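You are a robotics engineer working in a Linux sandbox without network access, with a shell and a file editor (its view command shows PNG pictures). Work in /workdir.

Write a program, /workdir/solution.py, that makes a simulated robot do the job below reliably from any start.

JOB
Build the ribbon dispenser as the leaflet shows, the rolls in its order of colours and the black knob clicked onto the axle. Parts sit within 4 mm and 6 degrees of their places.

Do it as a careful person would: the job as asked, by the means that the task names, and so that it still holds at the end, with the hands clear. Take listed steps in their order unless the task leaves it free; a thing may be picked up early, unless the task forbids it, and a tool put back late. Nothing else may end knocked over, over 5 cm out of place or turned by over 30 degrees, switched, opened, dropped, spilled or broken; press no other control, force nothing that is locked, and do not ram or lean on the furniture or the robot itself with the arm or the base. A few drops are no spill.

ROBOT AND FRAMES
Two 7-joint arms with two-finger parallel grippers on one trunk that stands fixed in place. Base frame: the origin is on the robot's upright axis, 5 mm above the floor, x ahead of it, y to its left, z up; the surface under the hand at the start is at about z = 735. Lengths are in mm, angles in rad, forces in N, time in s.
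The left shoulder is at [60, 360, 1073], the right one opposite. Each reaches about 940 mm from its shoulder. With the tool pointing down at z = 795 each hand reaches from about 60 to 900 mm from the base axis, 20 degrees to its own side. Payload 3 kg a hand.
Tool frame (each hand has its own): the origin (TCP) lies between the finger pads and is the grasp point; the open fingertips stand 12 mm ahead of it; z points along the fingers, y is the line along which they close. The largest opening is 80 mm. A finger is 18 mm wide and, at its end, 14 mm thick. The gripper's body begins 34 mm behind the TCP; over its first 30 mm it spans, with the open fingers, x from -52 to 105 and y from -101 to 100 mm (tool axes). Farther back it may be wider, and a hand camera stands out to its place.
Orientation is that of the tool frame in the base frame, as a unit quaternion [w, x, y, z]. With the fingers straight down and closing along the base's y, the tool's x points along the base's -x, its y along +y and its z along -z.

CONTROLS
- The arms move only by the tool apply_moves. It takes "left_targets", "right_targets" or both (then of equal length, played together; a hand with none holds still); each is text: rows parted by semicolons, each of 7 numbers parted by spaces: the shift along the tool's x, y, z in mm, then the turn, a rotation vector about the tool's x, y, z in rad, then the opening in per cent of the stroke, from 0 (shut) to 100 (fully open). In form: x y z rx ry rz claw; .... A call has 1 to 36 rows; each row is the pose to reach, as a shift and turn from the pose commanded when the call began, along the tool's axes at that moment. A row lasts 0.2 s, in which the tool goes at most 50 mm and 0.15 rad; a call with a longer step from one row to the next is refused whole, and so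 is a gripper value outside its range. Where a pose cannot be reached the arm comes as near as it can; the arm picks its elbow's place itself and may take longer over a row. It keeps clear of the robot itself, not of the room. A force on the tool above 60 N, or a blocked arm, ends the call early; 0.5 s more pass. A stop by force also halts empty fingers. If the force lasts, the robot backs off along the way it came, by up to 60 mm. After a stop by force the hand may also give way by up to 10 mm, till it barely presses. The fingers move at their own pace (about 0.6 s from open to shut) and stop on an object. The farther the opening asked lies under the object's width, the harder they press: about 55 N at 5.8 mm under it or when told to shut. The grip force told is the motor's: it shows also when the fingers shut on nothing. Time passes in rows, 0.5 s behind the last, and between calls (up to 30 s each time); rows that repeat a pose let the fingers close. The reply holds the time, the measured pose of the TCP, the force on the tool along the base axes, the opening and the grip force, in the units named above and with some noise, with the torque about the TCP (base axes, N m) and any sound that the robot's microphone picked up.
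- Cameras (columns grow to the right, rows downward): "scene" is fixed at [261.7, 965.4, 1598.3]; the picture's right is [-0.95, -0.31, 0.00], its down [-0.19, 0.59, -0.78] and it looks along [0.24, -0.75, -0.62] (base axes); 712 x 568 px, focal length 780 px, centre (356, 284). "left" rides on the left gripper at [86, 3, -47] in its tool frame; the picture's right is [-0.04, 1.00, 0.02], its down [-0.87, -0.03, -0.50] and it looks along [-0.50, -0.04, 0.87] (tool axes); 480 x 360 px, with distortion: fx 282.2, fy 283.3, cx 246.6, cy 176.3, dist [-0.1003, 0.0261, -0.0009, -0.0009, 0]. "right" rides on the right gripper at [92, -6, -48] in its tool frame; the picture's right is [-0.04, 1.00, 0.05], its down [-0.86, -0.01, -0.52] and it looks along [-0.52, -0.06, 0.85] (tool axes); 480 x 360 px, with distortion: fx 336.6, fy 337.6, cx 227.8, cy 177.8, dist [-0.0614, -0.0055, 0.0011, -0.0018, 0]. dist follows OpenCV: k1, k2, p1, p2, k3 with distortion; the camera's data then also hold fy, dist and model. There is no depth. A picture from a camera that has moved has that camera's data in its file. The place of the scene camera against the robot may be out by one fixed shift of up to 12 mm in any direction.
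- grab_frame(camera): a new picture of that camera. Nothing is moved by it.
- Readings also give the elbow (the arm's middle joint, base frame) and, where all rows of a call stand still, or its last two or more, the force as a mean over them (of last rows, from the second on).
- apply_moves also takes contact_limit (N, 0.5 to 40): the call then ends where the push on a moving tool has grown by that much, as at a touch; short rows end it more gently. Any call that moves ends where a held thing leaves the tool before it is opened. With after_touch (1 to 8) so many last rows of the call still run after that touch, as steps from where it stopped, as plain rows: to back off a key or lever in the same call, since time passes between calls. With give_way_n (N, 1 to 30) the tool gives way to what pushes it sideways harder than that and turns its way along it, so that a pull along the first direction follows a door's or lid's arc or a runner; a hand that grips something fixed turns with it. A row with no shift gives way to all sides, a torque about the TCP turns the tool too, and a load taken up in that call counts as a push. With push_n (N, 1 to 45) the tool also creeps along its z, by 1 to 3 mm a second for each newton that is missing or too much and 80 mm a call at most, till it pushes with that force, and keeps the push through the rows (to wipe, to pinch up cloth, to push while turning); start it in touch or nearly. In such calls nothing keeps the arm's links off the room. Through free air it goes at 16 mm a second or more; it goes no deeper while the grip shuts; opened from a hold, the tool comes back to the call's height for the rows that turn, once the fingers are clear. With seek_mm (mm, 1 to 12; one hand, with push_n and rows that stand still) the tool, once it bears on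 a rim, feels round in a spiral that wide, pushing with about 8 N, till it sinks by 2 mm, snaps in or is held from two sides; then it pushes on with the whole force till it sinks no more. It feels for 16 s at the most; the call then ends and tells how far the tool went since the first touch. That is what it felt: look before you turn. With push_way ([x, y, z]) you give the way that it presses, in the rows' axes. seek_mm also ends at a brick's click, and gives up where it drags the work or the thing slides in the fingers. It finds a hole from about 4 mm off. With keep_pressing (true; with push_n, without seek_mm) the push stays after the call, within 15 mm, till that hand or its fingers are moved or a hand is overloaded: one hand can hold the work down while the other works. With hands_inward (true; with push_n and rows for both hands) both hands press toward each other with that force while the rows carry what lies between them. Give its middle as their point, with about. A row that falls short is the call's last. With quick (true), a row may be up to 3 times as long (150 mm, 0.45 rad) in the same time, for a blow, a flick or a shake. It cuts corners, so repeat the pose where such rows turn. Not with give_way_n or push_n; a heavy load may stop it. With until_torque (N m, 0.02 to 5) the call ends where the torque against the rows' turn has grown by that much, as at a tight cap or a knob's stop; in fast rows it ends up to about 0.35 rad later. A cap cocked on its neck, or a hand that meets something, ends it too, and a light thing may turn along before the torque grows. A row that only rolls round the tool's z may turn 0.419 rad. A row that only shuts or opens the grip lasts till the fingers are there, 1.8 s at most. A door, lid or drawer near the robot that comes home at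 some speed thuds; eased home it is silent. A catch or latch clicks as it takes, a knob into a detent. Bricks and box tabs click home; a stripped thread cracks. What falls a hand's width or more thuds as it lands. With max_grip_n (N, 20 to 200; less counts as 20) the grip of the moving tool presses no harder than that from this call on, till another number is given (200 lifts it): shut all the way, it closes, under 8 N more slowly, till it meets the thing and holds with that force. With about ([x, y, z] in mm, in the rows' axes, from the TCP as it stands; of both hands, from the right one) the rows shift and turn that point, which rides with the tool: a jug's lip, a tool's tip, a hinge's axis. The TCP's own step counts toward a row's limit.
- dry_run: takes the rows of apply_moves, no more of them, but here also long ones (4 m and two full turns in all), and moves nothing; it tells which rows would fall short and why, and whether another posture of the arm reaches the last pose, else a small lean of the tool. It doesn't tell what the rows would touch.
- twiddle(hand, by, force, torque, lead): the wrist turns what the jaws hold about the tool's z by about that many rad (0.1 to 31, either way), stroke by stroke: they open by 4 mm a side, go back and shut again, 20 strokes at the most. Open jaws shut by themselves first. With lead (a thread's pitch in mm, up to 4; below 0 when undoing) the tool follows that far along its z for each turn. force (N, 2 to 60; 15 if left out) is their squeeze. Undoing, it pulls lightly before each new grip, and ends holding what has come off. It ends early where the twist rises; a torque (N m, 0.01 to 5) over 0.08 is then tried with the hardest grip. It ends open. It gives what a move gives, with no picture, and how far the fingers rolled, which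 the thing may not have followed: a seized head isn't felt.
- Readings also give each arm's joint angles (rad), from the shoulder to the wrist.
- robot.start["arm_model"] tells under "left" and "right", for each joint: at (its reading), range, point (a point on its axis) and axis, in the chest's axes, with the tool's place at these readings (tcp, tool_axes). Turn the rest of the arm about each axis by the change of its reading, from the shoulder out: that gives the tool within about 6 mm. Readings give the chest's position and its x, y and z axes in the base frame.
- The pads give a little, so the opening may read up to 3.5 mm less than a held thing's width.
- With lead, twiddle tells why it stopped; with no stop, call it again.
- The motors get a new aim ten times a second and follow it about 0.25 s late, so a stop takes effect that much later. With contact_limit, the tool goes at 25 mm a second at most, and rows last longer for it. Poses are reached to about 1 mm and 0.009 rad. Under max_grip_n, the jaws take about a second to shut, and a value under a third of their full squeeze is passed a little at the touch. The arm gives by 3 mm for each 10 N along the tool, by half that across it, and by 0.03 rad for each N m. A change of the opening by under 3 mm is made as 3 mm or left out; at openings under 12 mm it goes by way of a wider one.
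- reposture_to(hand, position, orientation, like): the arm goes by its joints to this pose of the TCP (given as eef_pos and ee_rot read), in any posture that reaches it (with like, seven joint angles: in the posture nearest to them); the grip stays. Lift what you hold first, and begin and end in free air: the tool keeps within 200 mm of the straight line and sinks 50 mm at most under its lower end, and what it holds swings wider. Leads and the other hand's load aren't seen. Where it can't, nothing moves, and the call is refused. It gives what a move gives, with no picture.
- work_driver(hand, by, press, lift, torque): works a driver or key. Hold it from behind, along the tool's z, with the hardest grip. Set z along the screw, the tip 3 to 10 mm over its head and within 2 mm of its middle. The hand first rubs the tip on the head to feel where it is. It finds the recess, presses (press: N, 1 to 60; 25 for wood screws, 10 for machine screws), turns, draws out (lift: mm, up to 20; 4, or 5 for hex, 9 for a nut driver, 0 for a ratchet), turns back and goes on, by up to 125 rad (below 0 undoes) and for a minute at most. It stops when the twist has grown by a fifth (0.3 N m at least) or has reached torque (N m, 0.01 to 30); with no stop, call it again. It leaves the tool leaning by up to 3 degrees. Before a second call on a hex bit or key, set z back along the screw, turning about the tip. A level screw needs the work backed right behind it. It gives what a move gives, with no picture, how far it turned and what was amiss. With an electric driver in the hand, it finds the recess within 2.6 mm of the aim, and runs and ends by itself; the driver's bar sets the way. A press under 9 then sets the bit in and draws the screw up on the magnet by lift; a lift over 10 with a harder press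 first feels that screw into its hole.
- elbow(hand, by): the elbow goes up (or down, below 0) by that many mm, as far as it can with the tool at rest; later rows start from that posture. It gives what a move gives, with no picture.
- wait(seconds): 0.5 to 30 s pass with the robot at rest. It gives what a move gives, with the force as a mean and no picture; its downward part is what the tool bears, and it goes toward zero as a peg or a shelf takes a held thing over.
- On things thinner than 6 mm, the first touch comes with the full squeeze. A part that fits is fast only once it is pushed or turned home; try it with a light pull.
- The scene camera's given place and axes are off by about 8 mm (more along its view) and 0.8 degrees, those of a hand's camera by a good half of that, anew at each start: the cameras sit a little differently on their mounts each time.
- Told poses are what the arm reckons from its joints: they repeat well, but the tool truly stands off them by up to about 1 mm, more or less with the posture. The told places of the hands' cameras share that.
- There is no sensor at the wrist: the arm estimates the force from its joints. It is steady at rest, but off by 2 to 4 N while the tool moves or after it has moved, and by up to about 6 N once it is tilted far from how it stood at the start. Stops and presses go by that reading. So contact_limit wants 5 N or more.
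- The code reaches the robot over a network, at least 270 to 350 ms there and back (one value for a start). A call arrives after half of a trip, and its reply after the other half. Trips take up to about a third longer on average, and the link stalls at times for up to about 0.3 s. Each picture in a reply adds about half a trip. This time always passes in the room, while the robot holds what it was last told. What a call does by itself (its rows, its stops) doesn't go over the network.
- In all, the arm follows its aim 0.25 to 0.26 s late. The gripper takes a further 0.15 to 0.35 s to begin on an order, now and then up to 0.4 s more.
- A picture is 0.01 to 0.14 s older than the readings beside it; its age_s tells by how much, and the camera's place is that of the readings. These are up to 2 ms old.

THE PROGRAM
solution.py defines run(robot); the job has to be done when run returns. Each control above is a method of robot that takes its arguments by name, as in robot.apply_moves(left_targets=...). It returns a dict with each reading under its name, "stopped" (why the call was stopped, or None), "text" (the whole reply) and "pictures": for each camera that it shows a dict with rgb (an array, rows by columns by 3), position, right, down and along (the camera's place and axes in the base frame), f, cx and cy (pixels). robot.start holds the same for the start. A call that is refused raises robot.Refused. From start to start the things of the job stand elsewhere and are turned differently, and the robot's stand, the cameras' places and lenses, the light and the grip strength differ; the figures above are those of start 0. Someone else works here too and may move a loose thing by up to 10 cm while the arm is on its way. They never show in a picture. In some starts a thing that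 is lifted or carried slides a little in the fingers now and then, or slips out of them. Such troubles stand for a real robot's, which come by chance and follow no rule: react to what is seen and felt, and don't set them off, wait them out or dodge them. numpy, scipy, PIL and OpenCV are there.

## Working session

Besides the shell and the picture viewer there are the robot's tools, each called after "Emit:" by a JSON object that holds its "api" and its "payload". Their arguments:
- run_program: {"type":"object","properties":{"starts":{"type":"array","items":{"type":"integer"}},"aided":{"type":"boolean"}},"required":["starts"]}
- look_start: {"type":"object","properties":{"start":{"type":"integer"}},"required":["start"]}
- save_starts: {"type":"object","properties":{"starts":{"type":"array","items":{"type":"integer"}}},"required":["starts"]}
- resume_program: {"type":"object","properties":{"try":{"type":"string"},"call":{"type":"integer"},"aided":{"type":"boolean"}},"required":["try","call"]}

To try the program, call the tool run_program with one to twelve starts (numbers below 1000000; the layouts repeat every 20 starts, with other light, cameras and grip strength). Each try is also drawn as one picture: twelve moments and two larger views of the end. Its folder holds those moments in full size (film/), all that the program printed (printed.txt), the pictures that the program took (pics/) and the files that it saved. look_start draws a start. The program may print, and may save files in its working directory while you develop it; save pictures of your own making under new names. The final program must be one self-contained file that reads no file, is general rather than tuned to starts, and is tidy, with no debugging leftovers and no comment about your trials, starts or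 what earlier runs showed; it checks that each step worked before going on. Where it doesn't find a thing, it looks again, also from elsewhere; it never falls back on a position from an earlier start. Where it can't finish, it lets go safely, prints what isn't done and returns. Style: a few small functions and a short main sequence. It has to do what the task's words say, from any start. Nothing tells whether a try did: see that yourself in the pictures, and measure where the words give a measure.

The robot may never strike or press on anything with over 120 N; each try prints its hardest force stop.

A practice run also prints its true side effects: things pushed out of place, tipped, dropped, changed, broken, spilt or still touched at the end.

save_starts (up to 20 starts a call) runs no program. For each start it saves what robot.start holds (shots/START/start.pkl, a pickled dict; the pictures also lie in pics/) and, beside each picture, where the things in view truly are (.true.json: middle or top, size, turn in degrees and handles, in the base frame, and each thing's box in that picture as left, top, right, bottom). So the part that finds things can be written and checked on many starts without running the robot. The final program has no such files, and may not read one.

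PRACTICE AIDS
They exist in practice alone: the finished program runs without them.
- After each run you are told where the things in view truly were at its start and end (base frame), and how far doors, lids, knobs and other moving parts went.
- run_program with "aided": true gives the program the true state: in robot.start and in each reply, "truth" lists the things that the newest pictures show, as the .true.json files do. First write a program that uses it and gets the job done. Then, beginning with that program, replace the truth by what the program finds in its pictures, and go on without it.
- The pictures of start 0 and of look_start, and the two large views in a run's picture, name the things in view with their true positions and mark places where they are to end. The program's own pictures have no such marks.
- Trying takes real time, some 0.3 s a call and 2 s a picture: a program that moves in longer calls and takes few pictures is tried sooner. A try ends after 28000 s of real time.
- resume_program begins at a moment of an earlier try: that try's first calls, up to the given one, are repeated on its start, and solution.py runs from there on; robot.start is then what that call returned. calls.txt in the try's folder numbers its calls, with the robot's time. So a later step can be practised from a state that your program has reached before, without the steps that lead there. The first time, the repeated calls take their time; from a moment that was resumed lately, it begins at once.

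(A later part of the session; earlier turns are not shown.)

View /workdir/start0/pics/000_scene.png

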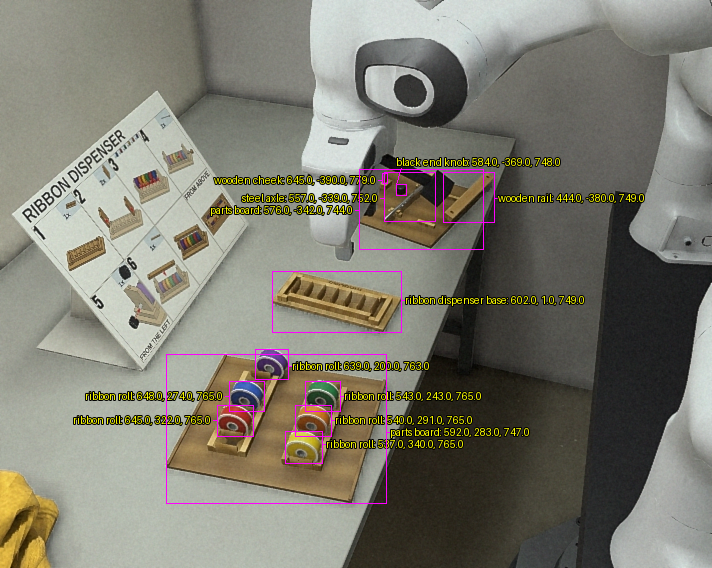

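```bash
cd /workdir && cut -c1-220 runs/013_start14/log.txt | head -230
```

```text
[24 38s] find base s0.82 True 300 0.58 [777.5 -52.7 747. ] [-0.46 -0.89 -0.  ]
[24 38s] find leaflet s0.91 True 300 0.58 [1077.7  -99.1  738.1] [ 0.04 -1.   -0.  ]
[58 106s] find board s0.76 True 300 0.55 [754.9 225.5 742.6] [-0.11 -0.99  0.  ]
[58 106s] find board s0.73 True 300 0.61 [ 774.8 -429.8  742.4] [ 0.01 -1.    0.  ]
[76 162s] find purple roll s0.78 e[-0.3  0.2 -0. ] True 230 0.41 [696.7 193.2 775. ] [-0.12 -0.99  0.01]
[76 162s] find orange roll s0.73 e[-0.5 -0.4 -0. ] True 230 0.35 [813.5 205.6 775. ] [-0.16 -0.99  0.01]
[76 162s] find blue roll s0.76 e[-0.4 -0.5 -0.2] True 230 0.43 [819.6 257.5 774.8] [-0.11 -0.99 -0.  ]
[76 162s] find yellow roll s0.79 e[-0.5 -0.3  0. ] True 230 0.35 [702.5 244.7 775. ] [-0.12 -0.99  0.01]
[76 162s] find green roll s0.74 e[-0.3 -0.7 -0.3] True 230 0.33 [807.7 154.3 774.7] [-0.12 -0.99  0.01]
[76 162s] find red roll s0.65 e[-0.7  1.2  0.1] True 230 0.30 [708.3 298.2 775.1] [0.08 0.99 0.09]
[87 196s] find rail s0.98 e[-0.3  0.2  0.4] True 230 0.76 [ 669.7 -446.8  762.4] [-0.04 -1.    0.  ]
[87 196s] find knob s0.96 e[-0.1 -0.2  0. ] True 230 0.67 [ 876.9 -546.2  756. ] [-0.07 -0.02 -1.  ]
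[87 196s] find axle s0.91 e[211.3 217.2  -3.3] True 230 0.53 [ 968.3 -216.8  757.7] [-0.07  1.    0.03]
[87 196s] find left cheek s0.82 e[ 0.  -0.3 -0.2] True 230 0.50 [ 862.1 -460.4  783.3] [-0.01  1.   -0.  ]
[87 196s] find right cheek s0.86 e[-0.7 -0.4 -0.2] True 230 0.47 [ 861.3 -380.4  783.3] [-0.01  1.   -0.  ]
[88 211s] checkpoint
[90 216s] plan base w60 r(784,-56,765 y63 l-15 d671 r4)>r(640,-40,765 y85 l-15 d560 r22)
[93 221s] pick base s0.95 e[-0.5 -0.5 -0.2] (0.30 0.18)
[100 235s] grip base s0.92 e[-0.2 -0.7  0.6] [ 0.3 -0.2 -0.7 -0.2 -0.7 -0.2] 0.93 0.15 [52.2 -0.5 -0.  -0.3 -0.7 -0.2] 59.50 60
[109 255s] find base s0.91 e[0.1 0.1 0.1] True 25 0.60 [640.  -39.6 742.2] [-0.09 -1.    0.  ]
[110 258s] checkpoint
[111 262s] plan left cheek w10 r(862,-460,805 y1 l-15 d676 r-35)>r(647,45,809 y-5 l-15 d593 r-93)
[114 266s] pick left cheek s0.90 e[ 0.3 -0.4 -0.2] (0.26 0.14)
[121 281s] grip left cheek s0.92 e[ 0.4  0.1 -0.1] [-0.1 -0.5 -0.8  0.3 -0.2 -0.5] 0.87 0.37 [  0.1  -0.7 -26.4  -0.   -0.3  -0.8] 10.00 10
[123 285s] grip left cheek s0.90 e[ 0.  -0.1 -1.3] [-0.3  0.8  0.   1.6 -0.   0.5] 0.87 0.34 [ -0.1   1.  -23.9   3.2  -0.4   0.3] 10.00 10
[123 285s] sight base s0.91 e[0.4 0.7 0.2] [-0.5  0.3  0.1  0.2 -0.2 -0.1]
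[125 289s]    move: {'contact_limit': 8} stopped in row 1 (right hand): touch; 
[125 289s] in [-0.5  0.9 12.7  0.1  0.1 -0. ]
[126 301s]    move: {'push_n': 12, 'seek_mm': 3} the right tool went since the first touch: [1.8, -2.1, -11.5] | stopped in row 5 (right hand): it sank and bears again, or is held from two sides; 
[126 301s] press [ 1.3  2.9  1.2 -0.1 -0.3 -0.2]
[134 312s] check left cheek s0.92 e[ 0.3 -0.2  0.4] 0.83 [ 0.  -0.   0.9 -0.1 -0.   0.4] [0.92 0.9  0.65 0.58]
[135 314s] checkpoint
[136 318s] plan right cheek w10 r(864,-382,805 y1 l-15 d672 r-42)>r(633,-125,809 y-5 l-15 d494 r-80)
[139 322s] pick right cheek s0.92 e[ 0.2 -0.3 -0.3] (1.89 0.26)
[146 335s] grip right cheek s0.93 e[-0.2  0.4 -2. ] [-0.1 -0.7  0.5  0.8 -0.  -0.2] 0.76 0.37 [  0.2  -0.9 -25.5   2.2  -0.8  -0. ] 10.00 10
[148 340s] grip right cheek s0.92 e[ 0.4 -0.4 -1.3] [ 0.   0.4 -0.3  1.5 -0.3  0.2] 0.80 0.29 [  1.1  -6.4 -31.  -12.1  -1.6  -0.8] 10.00 10
[148 340s] sight base s0.91 e[-0.7 -0.6  0.2] [ 0.1 -0.4  0.1  0.2  0.1 -0.1]
[150 343s]    move: {'contact_limit': 8} stopped in row 1 (right hand): touch; 
[150 343s] in [-0.9 -0.1  9.8  0.1  0.2  0.1]
[151 350s]    move: {'push_n': 12, 'seek_mm': 3} the right tool went since the first touch: [3.0, -0.2, -10.0] | stopped in row 5 (right hand): it sank and bears again, or is held from two sides; 
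[151 350s] press [-0.9  4.1 -0.4  1.  -0.3  0.2]
[159 360s] check right cheek s0.79 e[ 0.1 -0.5  0.1] 0.88 [-0.6  0.1  0.6  0.4 -0.2  0. ] [0.79 0.77 0.53 0.48]
[160 363s] checkpoint
[161 366s] plan purple roll w50 l(697,193,777 y-97 l16 d588 r-26)>l(648,25,780 y-95 l17 d624 r-11)
[164 371s] pick purple roll s0.81 e[-0.4  0.4 -0.1] (0.27 0.55)
[171 384s] grip purple roll s0.89 e[-0.4  0.  -0.5] [ 0.6 -0.  -1.3  0.   0.5 -0.3] 0.89 0.27 [ 1.1 -0.  -1.9 -0.3  1.  -0.3] 48.80 49
[173 389s] grip purple roll s0.72 e[-0.3 -1.5 -0.6] [ 0.5  0.1 -1.3  0.  -0.1 -0.1] 0.44 0.16 [ 11.3  -0.7  -5.1  -3.9 -39.9   1.3] 48.80 49
[173 389s] sight base s0.85 e[-0.1 -0.2 -0.2] [ 0.  -0.3 -0.3  0.1 -0.2 -0. ]
[175 393s] in [-0.2  0.5  0.4  0.2 -0.1  0.1]
[183 404s] check purple roll s0.73 e[-0.8 -0.5  0.2] 0.91 [-0.3 -0.4  1.2  0.   0.3 -0.2] [0.68 0.73 0.38 0.28]
[184 406s] checkpoint
[185 410s] plan orange roll w50 l(814,206,777 y-99 l0 d687 r-42)>l(645,-1,780 y-95 l-0 d606 r-18)
[188 415s] pick orange roll s0.66 e[-1.1 -0.  -0.1] (0.31 0.53)
[195 428s] grip orange roll s0.88 e[-0.6 -0.6 -1.1] [ 1.2 -0.2 -2.1  0.   0.2  0.7] 0.88 0.17 [ 0.1 -0.2 -1.3 -0.  -0.9  0.8] 48.60 49
[197 432s] grip orange roll s0.80 e[-0.6 -1.2 -1.7] [ 0.8  0.  -0.7 -0.   2.2 -0.1] 0.54 0.09 [-3.1 -0.  -2.3 -1.2 17.8 -1. ] 48.60 49
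[197 432s] sight base s0.91 e[-0.2 -0.2 -0.3] [ 0.4 -0.3 -0.2  0.  -0.1  0. ]
[199 437s] in [-0.8  0.9  0.8  0.  -0.  -0.1]
[207 447s] check orange roll s0.66 e[-0.6 -0.1  0. ] 0.92 [-0.1 -0.2  1.   0.  -0.1 -0.7] [0.66 0.65 0.35 0.3 ]
[208 450s] checkpoint
[210 457s] plan blue roll w50 l(821,257,777 y-96 l-17 d688 r-55)>l(643,-26,780 y-95 l-17 d595 r-29)
[213 462s] pick blue roll s0.74 e[-0.5 -0.5 -0.4] (0.30 1.41)
[220 476s] grip blue roll s0.83 e[-0.3  1.   0.2] [-1.   0.   0.3  0.  -2.1  1.1] 0.81 0.20 [-1.2 -0.   0.4 -0.2 -2.4  0.6] 48.90 49
[222 480s] TROUBLE the base is not where it was seen
[232 498s] find base s0.89 e[ 0.4 -0.6  0.1] True 25 0.37 [642.3 -39.3 742.3] [-0.08 -1.    0.  ]
[233 504s] plan blue roll w49 l(450,430,1100 y-0 l5 d405 r35)>l(643,-27,780 y-96 l-15 d599 r-28)
[236 509s] grip blue roll s0.81 e[0.1 1.1 0.2] [-0.9 -0.2 -0.  -0.  -0.1  0.4] 0.81 0.20 [ 0.7 -0.4 -0.9 -0.1  2.6  0.3] 48.90 49
[238 514s] grip blue roll s0.70 e[0.3 1.5 0.6] [ 0.5  0.2 -0.3 -0.   0.6 -0.4] 0.68 0.07 [ 2.9  0.2 -3.  -0.1 11.7  0.7] 48.90 49
[238 514s] sight base s0.60 e[-0.1 -0.5  0.1] [ 0.  -0.5 -0.   0.   0.  -0.3]
[240 518s] in [ 0.1  0.5  0.9  0.3 -0.  -0.3]
[248 529s] check blue roll s0.66 e[-0.8  0.3  0. ] 0.93 [-0.1 -0.1  1.   0.   1.3  1.2] [0.66 0.64 0.48 0.26]
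[249 531s] checkpoint
[251 537s] plan yellow roll w50 l(704,244,777 y-97 l17 d581 r-29)>l(641,-53,780 y85 l17 d606 r153)
[254 542s] pick yellow roll s0.73 e[ 0.   0.  -0.1] (1.54 0.49)
[262 561s] grip yellow roll s0.73 e[-0.1 -0.5  0. ] [-0.8 -0.2 -0.4  0.   0.5 -0.4] 0.73 0.23 [-0.6 -0.3 -0.1  0.1  0.6 -0.4] 48.80 49
[264 565s] grip yellow roll s0.84 e[-0.5 -0.7 -0.1] [ 0.2  0.2 -0.4 -0.   0.2  0.2] 0.85 0.21 [-1.2  0.3 -2.2 -0.7 -1.1  0.4] 48.80 49
[264 565s] sight base s0.90 e[ 0.2  0.4 -0.4] [-0.4 -0.  -0.2  0.  -0.1  0.1]
[266 570s] in [0.  0.7 1.4 0.  0.2 0.1]
[275 585s] check yellow roll s0.70 e[-1.  -0.4  0.4] 0.90 [-0.4 -0.2  1.5  0.  -1.  -0.7] [0.7  0.68 0.3  0.22]
[276 588s] checkpoint
[277 592s] plan green roll w50 l(809,155,776 y-96 l16 d706 r-25)>l(639,-79,780 y85 l17 d619 r155)
[280 597s] pick green roll s0.81 e[-0.9 -0.5 -0.5] (0.79 0.06)
[288 615s] grip green roll s0.75 e[-0.5  0.  -0.1] [-0.2  0.2 -0.4 -0.   0.2  0.2] 0.75 0.21 [ 0.1  0.1 -0.1  0.2  0.5  0.1] 48.80 49
[290 620s] grip green roll s0.82 e[-0.2  0.2  0.2] [ 0.1 -0.1  0.3 -0.   0.1 -0.3] 0.82 0.17 [ 0.1 -0.2  0.3  1.4  0.1 -0.3] 48.80 49
[290 620s] sight base s0.93 e[-0.6  0.2 -0.3] [-0.4 -0.  -0.   0.1  0.   0.1]
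[292 624s] in [-0.1 -0.1  0.7  0.   0.2 -0.2]
[301 639s] check green roll s0.78 e[ 0.4 -0.7 -0.3] 0.86 [ 0.1  0.3  0.9 -0.  -0.7 -0.4] [0.78 0.76 0.33 0.24]
[302 642s] checkpoint
[304 648s] plan red roll w50 l(709,298,777 y-94 l22 d580 r-28)>l(637,-105,780 y85 l17 d631 r157)
[307 653s] pick red roll s0.51 e[-0.1  0.6 -0.6] (0.62 0.85)
[315 671s] grip red roll s0.77 e[-0.2 -0.4  0.7] [-0.9 -0.  -0.2 -0.   6.3 -2.5] 0.78 0.19 [-0.7 -0.3  0.1  0.4  6.5 -2.4] 49.30 49
[315 671s] plan red roll w49 l(637,-104,873 y85 l17 d622 r156)>l(637,-105,780 y88 l23 d622 r154)
[318 674s] grip red roll s0.74 e[ 0.2 -0.7  0. ] [-0.5  0.  -0.3  0.  -0.6 -0.3] 0.77 0.19 [-2.4 -0.1 -3.3  0.1 -2.2 -0.2] 49.30 49
[319 679s]    move: {'contact_limit': 8} stopped in row 2 (left hand): touch; 
[319 679s] TROUBLE the left arm did not get there: stopped in row 2 (left hand): the force on the tool changed by as much as was asked; the commanded pose now lies on the row's line, as far along as the tool got
[329 696s] find base s0.85 e[-0.4  0.1 -0.2] True 25 0.28 [642.5 -39.6 741.9] [-0.08 -1.    0.  ]
[331 704s] plan red roll w49 l(448,429,1103 y0 l5 d406 r36)>l(637,-105,781 y88 l23 d622 r155)
[334 709s] grip red roll s0.76 e[-0.3 -0.6 -0.6] [-0.4  0.1 -0.2  0.  -0.1  0.1] 0.78 0.19 [-0.1  0.1  0.1  0.5  0.1  0.2] 49.10 49
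[336 713s] grip red roll s0.77 e[-0.2  0.9 -1.6] [-1.2  0.2 -1.2 -0.  -0.2 -0.3] 0.66 0.07 [ -4.9  -0.3 -19.1  -1.1  14.7   1.3] 49.10 49
[336 713s] sight base s0.80 e[-1.2  0.1 -0.4] [ 0.  -0.8 -0.1 -0.   0.   0.4]
[338 718s] in [-1.1  0.2 -0.5  0.   0.1  0.1]
[347 733s] check red roll s0.70 e[-0.3  0.3 -0.1] 0.82 [ 0.  -0.   1.2  0.  -0.7 -0.3] [0.7  0.69 0.29 0.23]
[348 736s] checkpoint
[349 740s] TROUBLE no way was found to take the axle
[359 754s] find base s0.79 e[-0.6  0.1 -0.3] True 25 0.23 [642.4 -39.6 741.9] [-0.08 -1.   -0.  ]
[365 765s] find axle s1.27 e[171.9 279.3  28.2] True 25 0.68 [ 927.9 -154.7  789.2] [-0.04  1.    0.  ]
[367 773s] TROUBLE no way was found to take the axle
[399 817s] find rail s0.99 e[-0.3  0.3  0.1] True 25 0.67 [ 669.7 -446.7  762.1] [ 0.04  1.   -0.  ]
[405 831s] find axle s0.73 e[213.7 361.9  -8.1] True 25 0.32 [969.7 -72.1 752.9] [-0.03  1.   -0.  ]
[411 842s] find base s0.77 e[-0.5 -0.1 -0.1] True 25 0.23 [642.4 -39.8 742.1] [-0.08 -1.    0.  ]
[417 851s] find axle s1.26 e[171.9 243.4  32.2] True 25 0.39 [ 927.9 -190.6  793.2] [ 0.02 -1.    0.01]
[418 857s] TROUBLE no way was found to take the axle
[428 872s] find base s0.77 e[-0.5  0.1 -0.1] True 25 0.24 [642.4 -39.6 742. ] [-0.08 -1.    0.  ]
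[434 881s] find axle s1.14 e[222.5 325.5 -14.1] False 25 0.00 [ 978.5 -108.5  746.9] [-0.02  1.   -0.06]
[445 901s] find axle s0.44 e[253.3 131.8  77.3] False 150 0.00 [1009.3 -302.2  838.3] [ 0.99 -0.16  0.05]
[470 945s] find axle s0.83 e[ 2.9 -0.4 -2.9] True 300 0.64 [ 758.9 -434.4  758.1] [ 0.04 -1.   -0.03]
[476 961s] find axle s0.74 e[-0.7 -0.8 -1.9] True 25 0.57 [ 755.3 -434.8  759.1] [ 0.03 -1.   -0.01]
[477 966s] plan axle w22 r(758,-532,761 y-268 l-12 d653 r69)>r(633,-152,780 y85 l-12 d514 r30)
[480 971s] pick axle s1.01 e[ 0.   0.5 -1.8] (1.52 1.35)
[493 995s] grip axle s1.21 e[-0.2 -0.2 -0.9] [ 0.1  0.6 -0.7 -0.  -0.3 -0.4] 1.20 0.59 [ 0.1  0.7 -0.7 -0.  -0.3 -0.4] 21.10 21
[502 1016s] grip axle s1.27 e[-0.3  0.3 -0.8] [ 0.2 -0.2  0.4 -0.  -0.1  0.2] 1.24 0.63 [-0.9 -0.4  0.1  0.2 -0.   0.3] 20.90 21
[502 1016s] sight base s0.91 e[-1.  -0.2 -0. ] [ 0.3 -0.5  0.1  0.   0.1 -0. ]
[508 1028s] in [180.3  -0.8  -0.6  -0.1   0.4   0.2] base s0.92 e[-0.9 -0.5 -0.3] [ 0.3  0.2 -0.2  0.1 -0.1 -0. ]
[510 1036s] in [19.4  0.3  1.8 -0.1  0.6 -0.1] base s0.91 e[-0.6 -0.4 -0.4] [-4.1 -0.1 -0.1  0.1 -0.1  0.1]
[511 1040s] TROUBLE the axle did not go through
[517 1054s]    move: {'contact_limit': 8} stopped in row 4 (right hand): touch; 
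[549 1108s] find base s0.80 e[-0.4  0.1 -0.1] True 25 0.25 [642.6 -35.5 742. ] [-0.09 -1.   -0.  ]
[555 1120s] find axle s0.86 e[-3.5  3.   2.1] True 25 0.60 [718.5 -72.  752.1] [-0.06 -1.    0.03]
[556 1126s] plan axle w22 r(712,-169,757 y86 l-10 d592 r33)>r(633,-148,780 y85 l-12 d515 r29)
[559 1130s] pick axle s0.46 e[-3.5  3.   2.1] (0.00 0.00)
[559 1130s] TROUBLE the axle is not where it was seen
[569 1145s] find base s0.80 e[-0.2  0.  -0.1] True 25 0.23 [642.7 -35.7 742.1] [-0.09 -1.   -0.  ]
[575 1157s] find axle s0.87 e[-3.2  2.9  1.5] True 25 0.60 [718.8 -72.1 751.5] [-0.07 -1.    0.03]
[576 1163s] plan axle w22 r(712,-169,757 y86 l-10 d592 r32)>r(633,-148,780 y85 l-12 d515 r29)
[579 1168s] pick axle s0.56 e[-0.8 -0.6  1.5] (4.24 1.11)
[593 1194s] grip axle s1.23 e[ 0.1 -0.5  0.4] [-1.2 -0.5 -2.4 -0.  -0.1  0.4] 1.20 0.65 [-1.  -0.5 -2.9 -0.5 -0.5  0.4] 21.10 21
[596 1200s]    dry: left hand would fall short: row 2, 3, 4, 5, 6 (row 2: the arm would meet the other arm; short by 17.0 mm and 0.733 rad; another posture of the arm reaches the last pose)
[604 1218s] grip axle s1.25 e[-0.5  0.5 -0.2] [-0.1  0.2 -0.2 -0.  -0.1 -0.1] 1.25 0.65 [-0.1  0.2 -0.2 -1.  -0.1 -0.1] 21.10 21
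[604 1218s] sight base s0.89 e[-0.7  0.1  0. ] [-0.1 -0.5  0.1  0.   0.1  0. ]
[610 1230s] in [180.5  -0.4   0.6  -0.    0.3   0.3] base s0.91 e[-0.7 -0.2 -0.2] [ 0.3  0.1 -0.2  0.  -0.1 -0.1]
[612 1238s] in [15.6 -0.3  0.7 -0.1  0.3  0.3] base s0.90 e[-0.7 -0.3 -0.3] [ 0.1 -0.  -0.1  0.  -0.   0. ]
[627 1270s] check axle s0.50 e[-1.6 -6.9  0.6] 0.58 [ 0.6 -0.6  0.3 -0.  -0.1 -0.3] [0.5  0.35 0.4  0.25]
[628 1272s] checkpoint
[629 1276s] plan knob w22 r(879,-547,763 y-212 l48 d672 r80)>r(613,-250,757 y0 l-25 d431 r-63) via
[633 1286s] pick knob s0.82 e[-0.7 -0.1  0. ] (3.54 0.07)
[641 1303s] grip knob s0.57 e[ 0.1 -0.3 -0. ] [ 0.4 -0.3 -0.5  0.   0.4  0.1] 0.73 0.34 [ 9.5 -0.1 -0.6 -1.3 -0.3  4.7] 20.90 21
[641 1303s] plan knob w21 r(613,-251,873 y0 l-25 d400 r-63)>r(604,-250,761 y-1 l-20 d428 r-63) via
[644 1308s] grip knob s0.46 e[ 7.9  1.6 -3.7] [ 0.1 -0.4 -1.4  0.1  0.6  0.1] 0.73 0.30 [10.5  1.9  0.8  0.  -2.3  1.5] 20.90 21
[644 1308s] plan knob w21 r(603,-251,872 y-1 l-20 d403 r-62)>r(606,-228,763 y-60 l-18 d470 r-134) via
[647 1315s] grip knob s0.71 e[  9.8 -14.7  -4.8] [-0.9  0.7 -0.5 -0.  -1.5 -0.8] 0.68 0.31 [12.   0.5 -0.5 -1.5  1.  -0.1] 20.90 21
[656 1333s] find knob s0.73 e[-0.2  0.5 -0.7] True 25 0.51 [ 607.8 -228.5  752.3] [ 0.46 -0.89 -0.  ]
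[656 1333s] plan knob w22 l(606,-225,757 y-62 l-25 d656 r21)>l(651,70,783 y-95 l-25 d556 r-43)
[661 1346s] pick knob s0.89 e[-0.8  0.7 -0.8] (0.56 1.03)
[668 1358s] grip knob s0.81 e[-0.2  1.1  0.7] [-0.4  0.1  1.2 -0.   0.7 -0.3] 0.84 0.45 [-0.6  0.1  1.2 -0.5  0.9 -1. ] 20.90 21
[669 1362s]    move: {'contact_limit': 8} stopped in row 2 (left hand): touch; 
[669 1362s] TROUBLE the left arm did not get there: stopped in row 2 (left hand): the force on the tool changed by as much as was asked; the commanded pose now lies on the row's line, as far along as the tool got
[680 1381s] find base s0.82 e[ 0.2  0.5 -0.1] True 25 0.21 [644.2 -12.2 742. ] [-0.09 -1.   -0.  ]
[681 1387s] plan knob w21 l(450,430,1100 y0 l5 d406 r36)>l(653,93,782 y-95 l-26 d550 r-46)
[684 1393s] grip knob s0.81 e[0.3 1.3 0.2] [-0.4  0.1  0.1 -0.   0.2  0.2] 0.84 0.46 [-0.7 -0.1 -0.8  0.2 12.6 -1.1] 20.90 21
[686 1398s] grip knob s0.84 e[-0.   1.8  0.2] [-0.7  0.2 -0.6 -0.   0.6  0. ] 0.84 0.42 [-0.8  0.2 -1.6 -2.3 13.1 -0.2] 20.90 21
[686 1398s] sight base s0.91 e[-0.   0.1 -0.2] [ 0.4 -0.2 -0.1  0.  -0.1 -0. ]
[692 1414s] checkpoint
[693 1415s]    move: {'contact_limit': 8} stopped in row 1 (left hand): touch; 
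[693 1415s] in [-18.4   1.2   0.1   0.3   0.4   0.1]
[694 1421s]    move: {'push_n': 45, 'seek_mm': 3} the left tool went since the first touch: [3.1, -25.1, 3.4] | stopped in row 5 (left hand): it sank and bears again, or is held from two sides; 
[694 1421s] press [ 5.6  5.8  2.9 -0.5  6.2  0.4]
[705 1442s] check knob s0.28 e[-10.5  -4.5  20.5] 0.45 [-9.7 -0.7 -2.3  0.  -0.8 -0.3] [0.21 0.21 0.28 0.16]
[705 1442s] TROUBLE the knob does not sit in its place
[739 1496s] find knob s0.54 e[ 0.1  1.4 -0.4] False 25 0.29 [663.1 102.4 754.6] [ 0.86 -0.51  0.02]
[748 1511s] find knob s0.48 e[-104.9 -102.5    8.5] False 150 0.25 [558.1  -1.5 763.5] [0.98 0.03 0.19]
[772 1550s] find knob s0.41 e[-109.1  148.1   -4.8] False 300 0.23 [553.9 249.1 750.2] [1.   0.04 0.05]
[794 1592s] find knob s0.37 e[-153.3  580.5    3.1] False 600 0.35 [509.7 681.5 758.1] [-0.67  0.74 -0.  ]
[800 1609s] find base s0.80 e[-0.4 -0.1  0.1] True 25 0.27 [649.5 -20.7 742.2] [-0.08 -1.   -0.  ]
[807 1625s] find knob s0.82 e[ 0.9  0.  -2.8] True 25 0.36 [663.9 101.  752.2] [-0.1   0.33  0.94]
[809 1633s] TROUBLE no way was found to take the knob
[819 1648s] find base s0.82 e[-0.4  0.  -0.1] True 25 0.27 [649.6 -20.6 742.1] [-0.08 -1.   -0.  ]
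[826 1664s] find knob s0.80 e[ 0.6 -0.  -2.6] True 25 0.37 [663.6 101.  752.4] [-0.07  0.33  0.94]
[827 1669s] TROUBLE no way was found to take the knob
[859 1716s] find base s0.82 e[-0.4 -0.  -0.2] True 25 0.27 [649.6 -20.7 742. ] [-0.08 -1.    0.  ]
[866 1732s] find knob s0.82 e[0.3 0.9 0.1] True 25 0.39 [663.3 101.9 755.1] [ 0.07 -0.34 -0.94]
[868 1740s] plan knob w22 l(663,103,759 y-258 l35 d535 r141)>l(819,50,757 y-180 l32 d668 r-96) via
[871 1747s] pick knob s0.65 e[-0.2  1.2  0.6] (0.73 1.39)
[873 1753s]    move: {'contact_limit': 8} stopped in row 2 (left hand): touch; 
[873 1753s] TROUBLE the left arm did not get there: stopped in row 2 (left hand): the force on the tool changed by as much as was asked; the commanded pose now lies on the row's line, as far along as the tool got
[884 1774s] find base s0.83 e[ 0.2 -0.4 -0.2] True 25 0.27 [648.1 -20.9 741.9] [-0.06 -1.    0.  ]
[892 1791s] find knob s0.80 e[ 0.2  0.8 -0.1] True 25 0.38 [663.2 101.8 754.9] [ 0.07 -0.33 -0.94]
[893 1796s] plan knob w22 r(663,103,759 y89 l19 d713 r-5)>r(620,-200,754 y30 l-0 d507 r-31) via
[896 1803s] pick knob s0.57 e[-0.4  0.7 -0.1] (0.62 1.63)
[903 1816s] grip knob s0.64 e[0.8 0.5 1.8] [-0.6 -0.  -1.1  0.   1.8  0.2] 0.62 0.34 [ 10.9   1.6  -7.7  -1.2 -38.6  -7.7] 21.20 21
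[904 1822s]    move: {'contact_limit': 8} stopped in row 3 (right hand): touch; 
[912 1835s] find knob s0.94 e[-0.4  0.2 -0.3] True 25 0.54 [ 619.6 -198.8  749.7] [0.02 0.02 1.  ]
[912 1835s] plan knob w22 l(620,-199,757 y-176 l48 d650 r-46)>l(616,-194,757 y-60 l-25 d642 r22) via
[917 1850s] pick knob s0.90 e[-0.7  0.8 -0.2] (0.68 0.01)
[925 1866s] grip knob s0.75 e[-0.9  0.8  0.6] [-0.3  0.6 -0.1 -0.  -0.   1.2] 0.78 0.41 [-5.1  1.8 -0.3  0.3 -0.2 -4.5] 20.50 20
[926 1872s]    move: {'contact_limit': 8} stopped in row 3 (left hand): touch; 
[935 1890s] find knob s0.88 e[-0.4  0.3  1.5] True 25 0.37 [ 607.6 -178.7  751.5] [-0.01 -0.03 -1.  ]
[935 1890s] plan knob w22 l(608,-179,759 y-170 l48 d637 r-42)>l(616,-194,757 y-60 l-25 d642 r22) via
[941 1907s] pick knob s0.90 e[-0.7  0.4  1.4] (0.35 0.01)
[949 1923s] grip knob s0.70 e[-1.3  1.7 -0.2] [-0.3  0.5  0.   0.   0.3  0.5] 0.84 0.44 [ 1.2 -0.4 -0.  -1.   0.6 -6.3] 20.50 20
[950 1930s]    move: {'contact_limit': 8} stopped in row 3 (left hand): touch; 
[960 1949s] find knob s0.90 e[ 0.   0.2 -0.1] True 25 0.50 [ 604.  -172.8  749.9] [0.02 0.04 1.  ]
[960 1949s] plan knob w22 r(603,-176,757 y63 l-25 d455 r19)>r(623,-205,759 y-60 l48 d578 r-99) via
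[963 1954s] pick knob s0.82 e[-0.6 -0.  -0.1] (0.60 0.01)
[971 1971s] grip knob s0.64 e[ 0.3 -0.6  0.7] [-0.1  0.   0.2  0.   0.2  1.7] 0.62 0.19 [ 2.  -8.   2.8  1.2  3.   2.9] 20.50 20
[980 1990s] find knob s0.75 e[-0.   0.7 -1. ] True 25 0.50 [ 622.  -206.3  752. ] [ 0.52 -0.85 -0.01]
[980 1990s] plan knob w22 l(620,-203,757 y-59 l-25 d650 r24)>l(655,85,783 y-94 l-25 d553 r-44)
[985 2002s] pick knob s0.89 e[-0.4  0.4 -1.1] (0.45 0.98)
[992 2016s] grip knob s0.84 e[0.  0.9 0.3] [-1.3 -0.   0.6 -0.   1.3 -0. ] 0.84 0.45 [-1.6 -0.1 -0.3  0.5 13.5 -0.7] 20.90 21
[994 2021s] grip knob s0.63 e[ 0.1  1.5 -0.3] [ 0.2  0.  -0.1  0.   0.6 -0. ] 0.84 0.46 [ 0.5  0.1 -0.1 -0.6  0.5  0.3] 20.90 21
[994 2021s] sight base s0.91 e[-0.9  0.1 -0.3] [-3.  -4.3 -0.   0.  -0.  -1.6]
[999 2036s]    move: {'contact_limit': 8} stopped in row 1 (right hand): touch; 
[1000 2037s] checkpoint
[1001 2039s]    move: {'contact_limit': 8} stopped in row 1 (left hand): touch; 
[1001 2039s] in [-14.8   0.1   1.1  -0.1   0.    0.1]
[1002 2051s]    move: {'push_n': 45, 'seek_mm': 3} the left tool went since the first touch: [1.4, -14.5, 3.5] | stopped in row 5 (left hand): it sank and bears again, or is held from two sides; 
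[1002 2051s] press [-0.5  3.1  3.9 -1.3  7.7  1.2]
[1012 2069s] check knob s0.36 e[ -7.9 -48.3  24.8] 0.79 [-12.3  -0.3   3.2  -0.    5.3  -1.3] [0.22 0.19 0.17 0.36]
[1012 2069s] TROUBLE the knob does not sit in its place
[1012 2069s] CRASH Traceback (most recent call last):
  File "solution.py", line 1657, in run
    try: _run0(robot)
         ~~~~~^^^^^^^
  File "solution.py", line 1563, in run
    persist({Axle: thread, Knob: click_on}.get(type(part), put_in), bench, part)
    ~~~~~~~^^^^^^^^^^^^^^^^^^^^^^^^^^^^^^^^^^^^^^^^^^^^^^^^^^^^^^^^^^^^^^^^^^^^^
  File "solution.py", line 1552, in persist
    raise Trouble(reason)
<run_path>.Trouble: the knob does not sit in its place

[1012 2069s] cpu 194.07
```

```bash
cd /workdir && cat dev/ex5.py; cut -c1-260 runs/014_start14/log.txt | head -80; ls runs/014_start14 runs/013_start14 | head -150
```

```text
def run(robot):
    b = Bench(robot); a = b.right
    def el(t): log(t, np.array(a.reply["right_elbow"]).round(), np.array(a.joints))
    a.go(a.home); b.left.go(b.left.home); el("home")
    for x, y, yaw in ((620, -257, -100), (620, -257, -228), (570,-100,-100), (512, 95, 30), (480,-150,15)):
        a.move(shift(x, y, 930) @ aimed(yaw)); el((x, y, yaw))
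    t = a.reply["clock"]; a.read(b.robot.elbow(hand="right", by=200)); el("elbow %.1f" % (a.reply["clock"] - t)); log(a.reply["text"][-200:].replace("\n","|"), between(a.aim, a.pose))
    for x, y, yaw in ((620, -257, -100), (620, -257, -228), (570,-100,-100), (512, 95, 30), (480,-150,15)):
        a.move(shift(x, y, 930) @ aimed(yaw)); el((x, y, yaw))
        try:
            t = a.reply["clock"]; a.read(b.robot.elbow(hand="right", by=200)); el("   elbow %.1f" % (a.reply["clock"] - t))
        except robot.Refused as e: log(e)
    p = shift(600, -200, 930) @ aimed(90); a.go(p); log("arrive", between(p, a.pose))
    for k in range(2): a.go(p); log("same", between(p, a.pose))
    for k in range(4): a.go(p @ inv(a.pose) @ a.aim); log("trim", between(p, a.pose))
    for d in (3, 3, 10, 10):
        p = shift(y=d) @ p; a.go(shift(y=d) @ a.aim, stride=0.06); log("step", d, between(p, a.pose))
[2 5s] home [  -1. -373. 1393.] [ 0.   -0.44 -0.16  2.42 -0.08  1.24 -0.11]
[3 9s] (620 -257 -100) [ 217. -338. 1359.] [ 0.09  0.25  0.09  2.13 -0.04  0.76  1.96]
[5 17s] (620 -257 -228) [ 224. -379. 1355.] [-0.4   0.3   0.59  2.13 -0.24  0.78 -1.96]
[7 25s] (570 -100 -100) [ 182. -249. 1355.] [ 0.99  0.29 -0.54  2.12  0.22  0.78  2.07]
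[8 30s] (512 95 30) [ 199. -205. 1324.] [ 0.88  0.44 -0.1   1.84  0.05  0.87  0.23]
[9 32s] (480 -150 15) [ 132. -324. 1390.] [ 0.7  -0.01 -0.23  2.49  0.    0.66  0.2 ]
[10 33s]    move: {'hand': 'right', 'by': 200} right hand out of reach, approached as far as the arm can: row 1
[10 33s] elbow 1.1 [ 133. -324. 1389.] [ 0.7  -0.01 -0.23  2.48 -0.    0.66  0.2 ]
[10 33s] ight_elbow: [133.0, -323.9, 1388.7]|right hand out of reach, approached as far as the arm can: row 1|chest position: [-0.1, 0.0, 1072.8]|chest axes: [[1.0, 0.0, 0.0], [0.0, 1.0, 0.0], [0.0, 0.0, 1.0]] [-0.1  0.2  0.2 -0.   0.  -0.2]
[11 37s] (620 -257 -100) [ 209. -294. 1356.] [ 0.65  0.28 -0.48  2.13  0.18  0.78  1.8 ]
[12 38s]    move: {'hand': 'right', 'by': 200} right hand out of reach, approached as far as the arm can: row 1
[12 38s]    elbow 1.2 [ 209. -294. 1356.] [ 0.65  0.28 -0.48  2.13  0.18  0.78  1.8 ]
[14 46s] (620 -257 -228) [ 215. -332. 1359.] [ 0.18  0.25  0.01  2.13 -0.01  0.76 -2.12]
[15 47s]    move: {'hand': 'right', 'by': 200} right hand out of reach, approached as far as the arm can: row 1
[15 47s]    elbow 1.1 [ 215. -332. 1359.] [ 0.18  0.25  0.    2.13 -0.01  0.76 -2.12]
[17 55s] (570 -100 -100) [ 183. -249. 1355.] [ 0.99  0.29 -0.53  2.12  0.21  0.78  2.07]
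[18 57s]    move: {'hand': 'right', 'by': 200} right hand out of reach, approached as far as the arm can: row 1
[18 57s]    elbow 1.2 [ 183. -249. 1355.] [ 0.99  0.29 -0.53  2.12  0.21  0.78  2.07]
[19 61s] (512 95 30) [ 199. -205. 1324.] [ 0.88  0.44 -0.1   1.84  0.06  0.86  0.23]
[20 62s]    move: {'hand': 'right', 'by': 200} right hand out of reach, approached as far as the arm can: row 1
[20 62s]    elbow 1.1 [ 199. -205. 1324.] [ 0.88  0.44 -0.1   1.84  0.06  0.86  0.23]
[21 64s] (480 -150 15) [ 132. -325. 1390.] [ 0.7  -0.01 -0.24  2.49 -0.01  0.66  0.2 ]
[22 66s]    move: {'hand': 'right', 'by': 200} right hand out of reach, approached as far as the arm can: row 1
[22 66s]    elbow 1.2 [ 132. -324. 1389.] [ 0.7  -0.01 -0.23  2.48 -0.01  0.67  0.21]
[23 68s] arrive [ 0.3 -0.1  0.  -0.3 -0.2 -0.4]
[24 70s] same [ 0.4 -0.1  0.  -0.2 -0.2 -0.2]
[25 71s] same [ 0.4 -0.1  0.  -0.2 -0.2 -0.2]
[26 72s] trim [-0.5  0.2 -0.2  0.3  0.2 -0.2]
[27 73s] trim [-0.1 -0.3  0.  -0.2 -0.2  0.4]
[28 74s] trim [-0.1 -0.3  0.   0.2  0.1 -0.2]
[29 75s] trim [ 0.   0.7  0.  -0.4  0.2 -0.1]
[30 76s] step 3 [-0.2  0.6  0.1 -0.4  0.2 -0.1]
[31 78s] step 3 [ 0.3  0.1 -0.3 -0.4  0.2 -0.1]
[32 79s] step 10 [ 0.   0.4  0.1 -0.4  0.2 -0.1]
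[33 81s] step 10 [-0.2  0.6 -0.3 -0.4  0.2 -0.2]
runs/013_start14:
calls.txt
ck.pkl
f093_follow_base.jpg
f100_grip_base.jpg
f1012_check_knob.jpg
f1012_follow_base.jpg
f109_find_base.jpg
f114_follow_left_cheek.jpg
f121_grip_left_cheek.jpg
f123_follow_base.jpg
f123_grip_left_cheek.jpg
f134_check_left_cheek.jpg
f134_follow_base.jpg
f139_follow_right_cheek.jpg
f146_grip_right_cheek.jpg
f148_follow_base.jpg
f148_grip_right_cheek.jpg
f159_check_right_cheek.jpg
f159_follow_base.jpg
f164_follow_purple_roll.jpg
f171_grip_purple_roll.jpg
f173_follow_base.jpg
f173_grip_purple_roll.jpg
f183_check_purple_roll.jpg
f183_follow_base.jpg
f188_follow_orange_roll.jpg
f195_grip_orange_roll.jpg
f197_follow_base.jpg
f197_grip_orange_roll.jpg
f207_check_orange_roll.jpg
f207_follow_base.jpg
f213_follow_blue_roll.jpg
f220_grip_blue_roll.jpg
f222_follow_base.jpg
f232_find_base.jpg
f236_grip_blue_roll.jpg
f238_follow_base.jpg
f238_grip_blue_roll.jpg
f248_check_blue_roll.jpg
f248_follow_base.jpg
f254_follow_yellow_roll.jpg
f262_grip_yellow_roll.jpg
f264_follow_base.jpg
f264_grip_yellow_roll.jpg
f275_check_yellow_roll.jpg
f275_follow_base.jpg
f280_follow_green_roll.jpg
f288_grip_green_roll.jpg
f290_follow_base.jpg
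f290_grip_green_roll.jpg
f301_check_green_roll.jpg
f301_follow_base.jpg
f307_follow_red_roll.jpg
f315_grip_red_roll.jpg
f318_grip_red_roll.jpg
f329_find_base.jpg
f334_grip_red_roll.jpg
f336_follow_base.jpg
f336_grip_red_roll.jpg
f347_check_red_roll.jpg
f347_follow_base.jpg
f359_find_base.jpg
f365_find_axle.jpg
f399_find_rail.jpg
f405_find_axle.jpg
f411_find_base.jpg
f417_find_axle.jpg
f428_find_base.jpg
f434_find_axle.jpg
f445_find_axle.jpg
f476_find_axle.jpg
f480_follow_axle.jpg
f493_grip_axle.jpg
f502_follow_base.jpg
f502_grip_axle.jpg
f508_follow_base.jpg
f510_follow_base.jpg
f549_find_base.jpg
f555_find_axle.jpg
f559_follow_axle.jpg
f569_find_base.jpg
f575_find_axle.jpg
f579_follow_axle.jpg
f593_grip_axle.jpg
f604_follow_base.jpg
f604_grip_axle.jpg
f610_follow_base.jpg
f612_follow_base.jpg
f627_check_axle.jpg
f627_follow_base.jpg
f633_follow_knob.jpg
f641_grip_knob.jpg
f644_grip_knob.jpg
f647_grip_knob.jpg
f656_find_knob.jpg
f661_follow_knob.jpg
f668_grip_knob.jpg
f680_find_base.jpg
f684_grip_knob.jpg
f686_follow_base.jpg
f686_grip_knob.jpg
f705_check_knob.jpg
f705_follow_base.jpg
f739_find_knob.jpg
f748_find_knob.jpg
f772_find_knob.jpg
f794_find_knob.jpg
f800_find_base.jpg
f807_find_knob.jpg
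f819_find_base.jpg
f826_find_knob.jpg
f859_find_base.jpg
f866_find_knob.jpg
f871_follow_knob.jpg
f884_find_base.jpg
f892_find_knob.jpg
f896_follow_knob.jpg
f903_grip_knob.jpg
f912_find_knob.jpg
f917_follow_knob.jpg
f925_grip_knob.jpg
f935_find_knob.jpg
f941_follow_knob.jpg
f949_grip_knob.jpg
f960_find_knob.jpg
f963_follow_knob.jpg
f971_grip_knob.jpg
f980_find_knob.jpg
f985_follow_knob.jpg
f992_grip_knob.jpg
f994_follow_base.jpg
f994_grip_knob.jpg
film
film.png
log.txt
pics
printed.txt
solution.py

runs/014_start14:
calls.txt
film
film.png
log.txt
pics
printed.txt
solution.py
```

View /workdir/runs/013_start14/f627_check_axle.jpg

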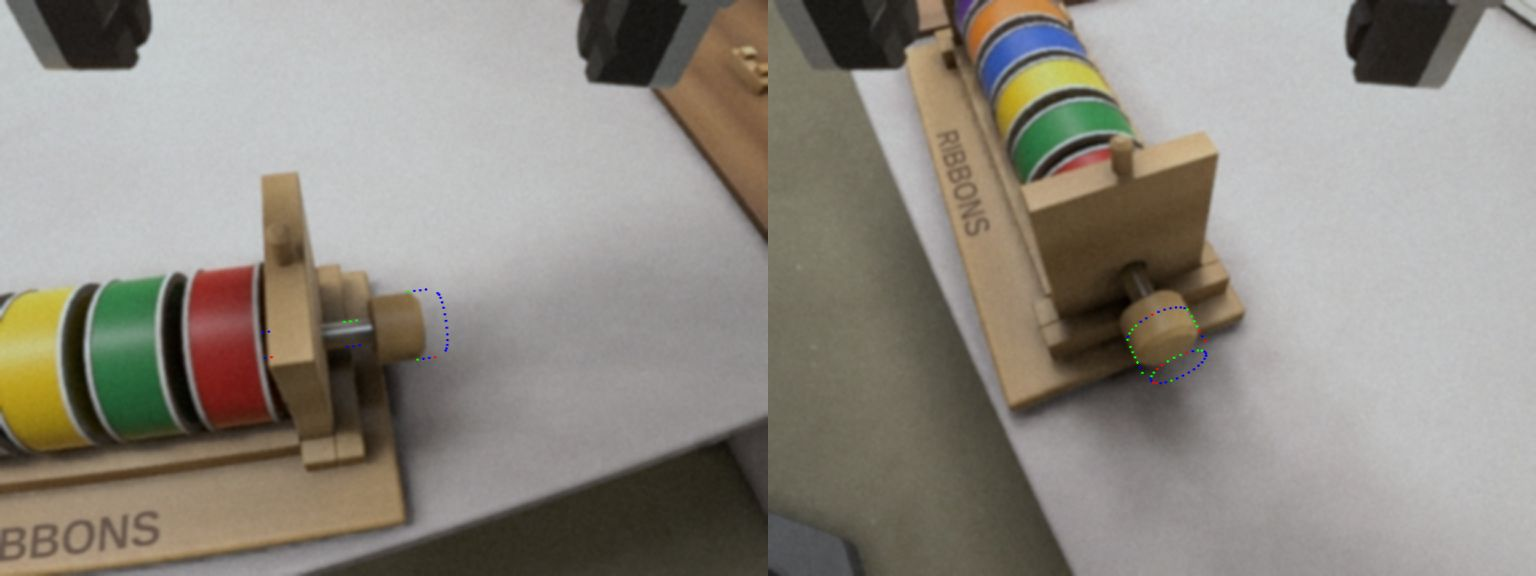

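View /workdir/runs/013_start14/f686_grip_knob.jpg

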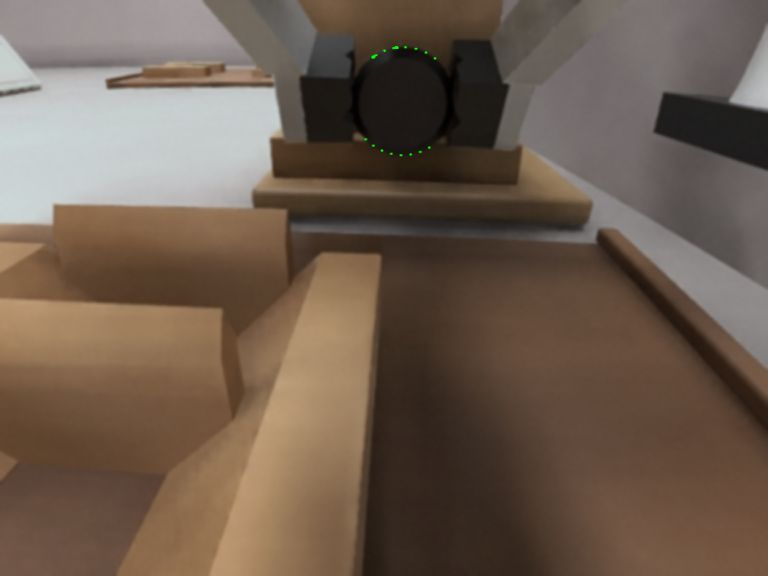

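View /workdir/runs/013_start14/f555_find_axle.jpg

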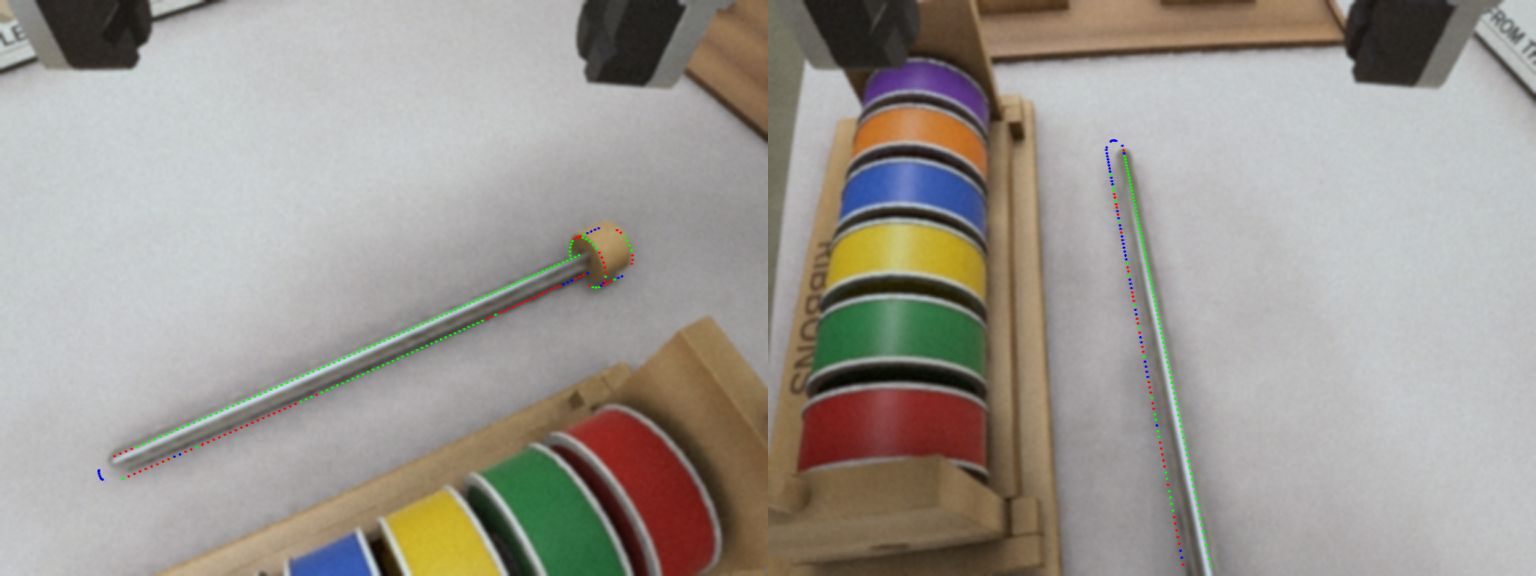

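```bash
cd /workdir && cat dev/t5.py dev/t7.py dev/par.sh
```

```text
exec(open('/workdir/dev/rv.py').read())
for s in sys.argv[1:]:
    vs,tr,sc,bp=loadc(s); z=bp[2,3]; B=Bench(R0); B.table=z
    sv=[v for v in vs if v.tag=='survey']; ps=pickle.load(open(RUN(s)+'/things.pkl','rb'))
    B.things=[Body(sh.scaled(sc),p) for sh,p in zip((base_shape(),roll_board_shape(),parts_board_shape()),ps)]; out=f'{s}: '
    B.things.append(Body(leaflet_shape(),pickle.load(open(RUN(s)+'/leaf.pkl','rb'))))
    L=[sv[i] for i in (0,1,2,4)]; R=[sv[i] for i in (5,6,7,9)]; t00=time.time()
    for b in [Roll(sc,k,k) for k in range(6)]+[Rail(sc),Knob(sc),Axle(sc),Cheek(sc,-1),Cheek(sc,1)]:
        roll=isinstance(b,Roll); b.leeway=LOOSE
        ok=find(B,b,L if roll else R,B.things[2-roll].pose[:3,3],230,b.rests[:1]); B.things.append(b)
        t=min((t for t in tr if b.name.split()[-1] in t['name']),key=lambda t:np.linalg.norm(b.pose[:3,3]-t['centre'])); 
        e=np.linalg.norm(b.pose[:3,3]+5.5*isinstance(b,Cheek)*Z-t['centre'])
        if e<9: tr.remove(t)
        if not roll or e>3.5 or not ok or b.score<.17: out+=f"{b.name.split()[-1]} {e:.1f} {b.support:.2f} {b.score:.2f}{'  !!!' if e>3.5 else ''}{'' if ok else ' NO'}| "
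    print(out,f'{time.time()-t00:.0f}s',flush=True); pickle.dump([b.pose for b in B.things[:3]+B.things[4:]],open(RUN(s)+'/things2.pkl','wb'))
exec(open('/workdir/dev/common.py').read())
class R: start=pickle.load(open('/workdir/shots/0/start.pkl','rb'))
def world(s):
    sc=pickle.load(open(RUN(s)+'/cal.pkl','rb'))[0]; ps=pickle.load(open(RUN(s)+'/things.pkl','rb'))
    b=Bench(R); b.things=[Base(sc),Body(roll_board_shape().scaled(sc)),Body(parts_board_shape().scaled(sc))]+[Roll(sc,k,k) for k in range(6)]+[Cheek(sc,-1),Cheek(sc,1),Knob(sc),Rail(sc),Axle(sc),Body(leaflet_shape())]
    tr=pickle.load(open(RUN(s)+'/shots.pkl','rb'))[1]
    for t,p in zip(b.things,ps+[pickle.load(open(RUN(s)+'/leaf.pkl','rb'))]):
        t.pose=p
        if isinstance(t,(Roll,Knob,Cheek)):
            u=min((u for u in tr if t.name.split()[-1] in u['name']),key=lambda u:np.linalg.norm(p[:3,3]-u['centre'])); tr.remove(u)
            t.pose=shift(*u['centre'])@shift(z=-5.5*sc*isinstance(t,Cheek))@turn(Z,heading(p[:3,0]) if isinstance(t,Roll) else u['yaw'])@t.rests[0]
        if isinstance(t,Part): t.settle()
    b.base,b.boards,b.leaflet=b.things[0],b.things[1:3],b.things[-1]; b.table=ps[0][2,3]
    for k in b.boards: k.pose[2,3]=b.table
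    return b
def desc(a,T):
    yaw=heading(T[:3,1])-90; l=turn(Z,-yaw)@T
    return f"{a.side[0]}(y{yaw:.0f} l{np.degrees(np.arctan2(l[2,0],-l[0,0])):.0f} d{a.wrist(T)[0]:.0f} r{a.wrist(T)[2]:.0f})"
if __name__=='__main__':
  for s in sys.argv[1:]:
    b=world(s); t0=time.time(); site=building_site(b); out=f"{s}: site {site[:2,3]} {heading(site[:3,0]):.0f} {time.time()-t0:.0f}s"
    T=b.things
    for p in [T[0],T[9],T[10],*T[3:9],T[13],T[11],T[12]]:
        short=16 if p is T[13] else 2 if p is T[11] else 0
        path=[site] if p is T[0] else [site@shift(*(-p.way_in*k))@p.seat for k in np.linspace(p.lead,short,8)]
        arms=[b.right] if p is T[13] else [b.left] if p is T[11] else b.arms
        o=f"\n   {p.name}"; t0=time.time(); n=0
        try:
          for n in range(4):
            a,tool,end,w,lie=plan(b,p,path,arms); o+=f" w{w} {desc(a,tool)}>{desc(a,end)}"
            if lie is None: break
            p.pose=lie; o+=f"@{lie[:2,3]}{lie[2,0]:.0f}"
        except Trouble as e: o+=' !!!!!!'; n=9
        if n: out+=o+f" {time.time()-t0:.0f}s"
        p.pose=site@p.seat
    print(out,flush=True)
#!/bin/bash
# par.sh script paths... : run in two halves
s=$1; shift; a=("$@"); n=$(( (${#a[@]}+1)/2 ))
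python3 $s "${a[@]:0:n}" > /workdir/dev/o1.txt 2>&1 & python3 $s "${a[@]:n}" > /workdir/dev/o2.txt 2>&1; wait; cat /workdir/dev/o1.txt /workdir/dev/o2.txt
```

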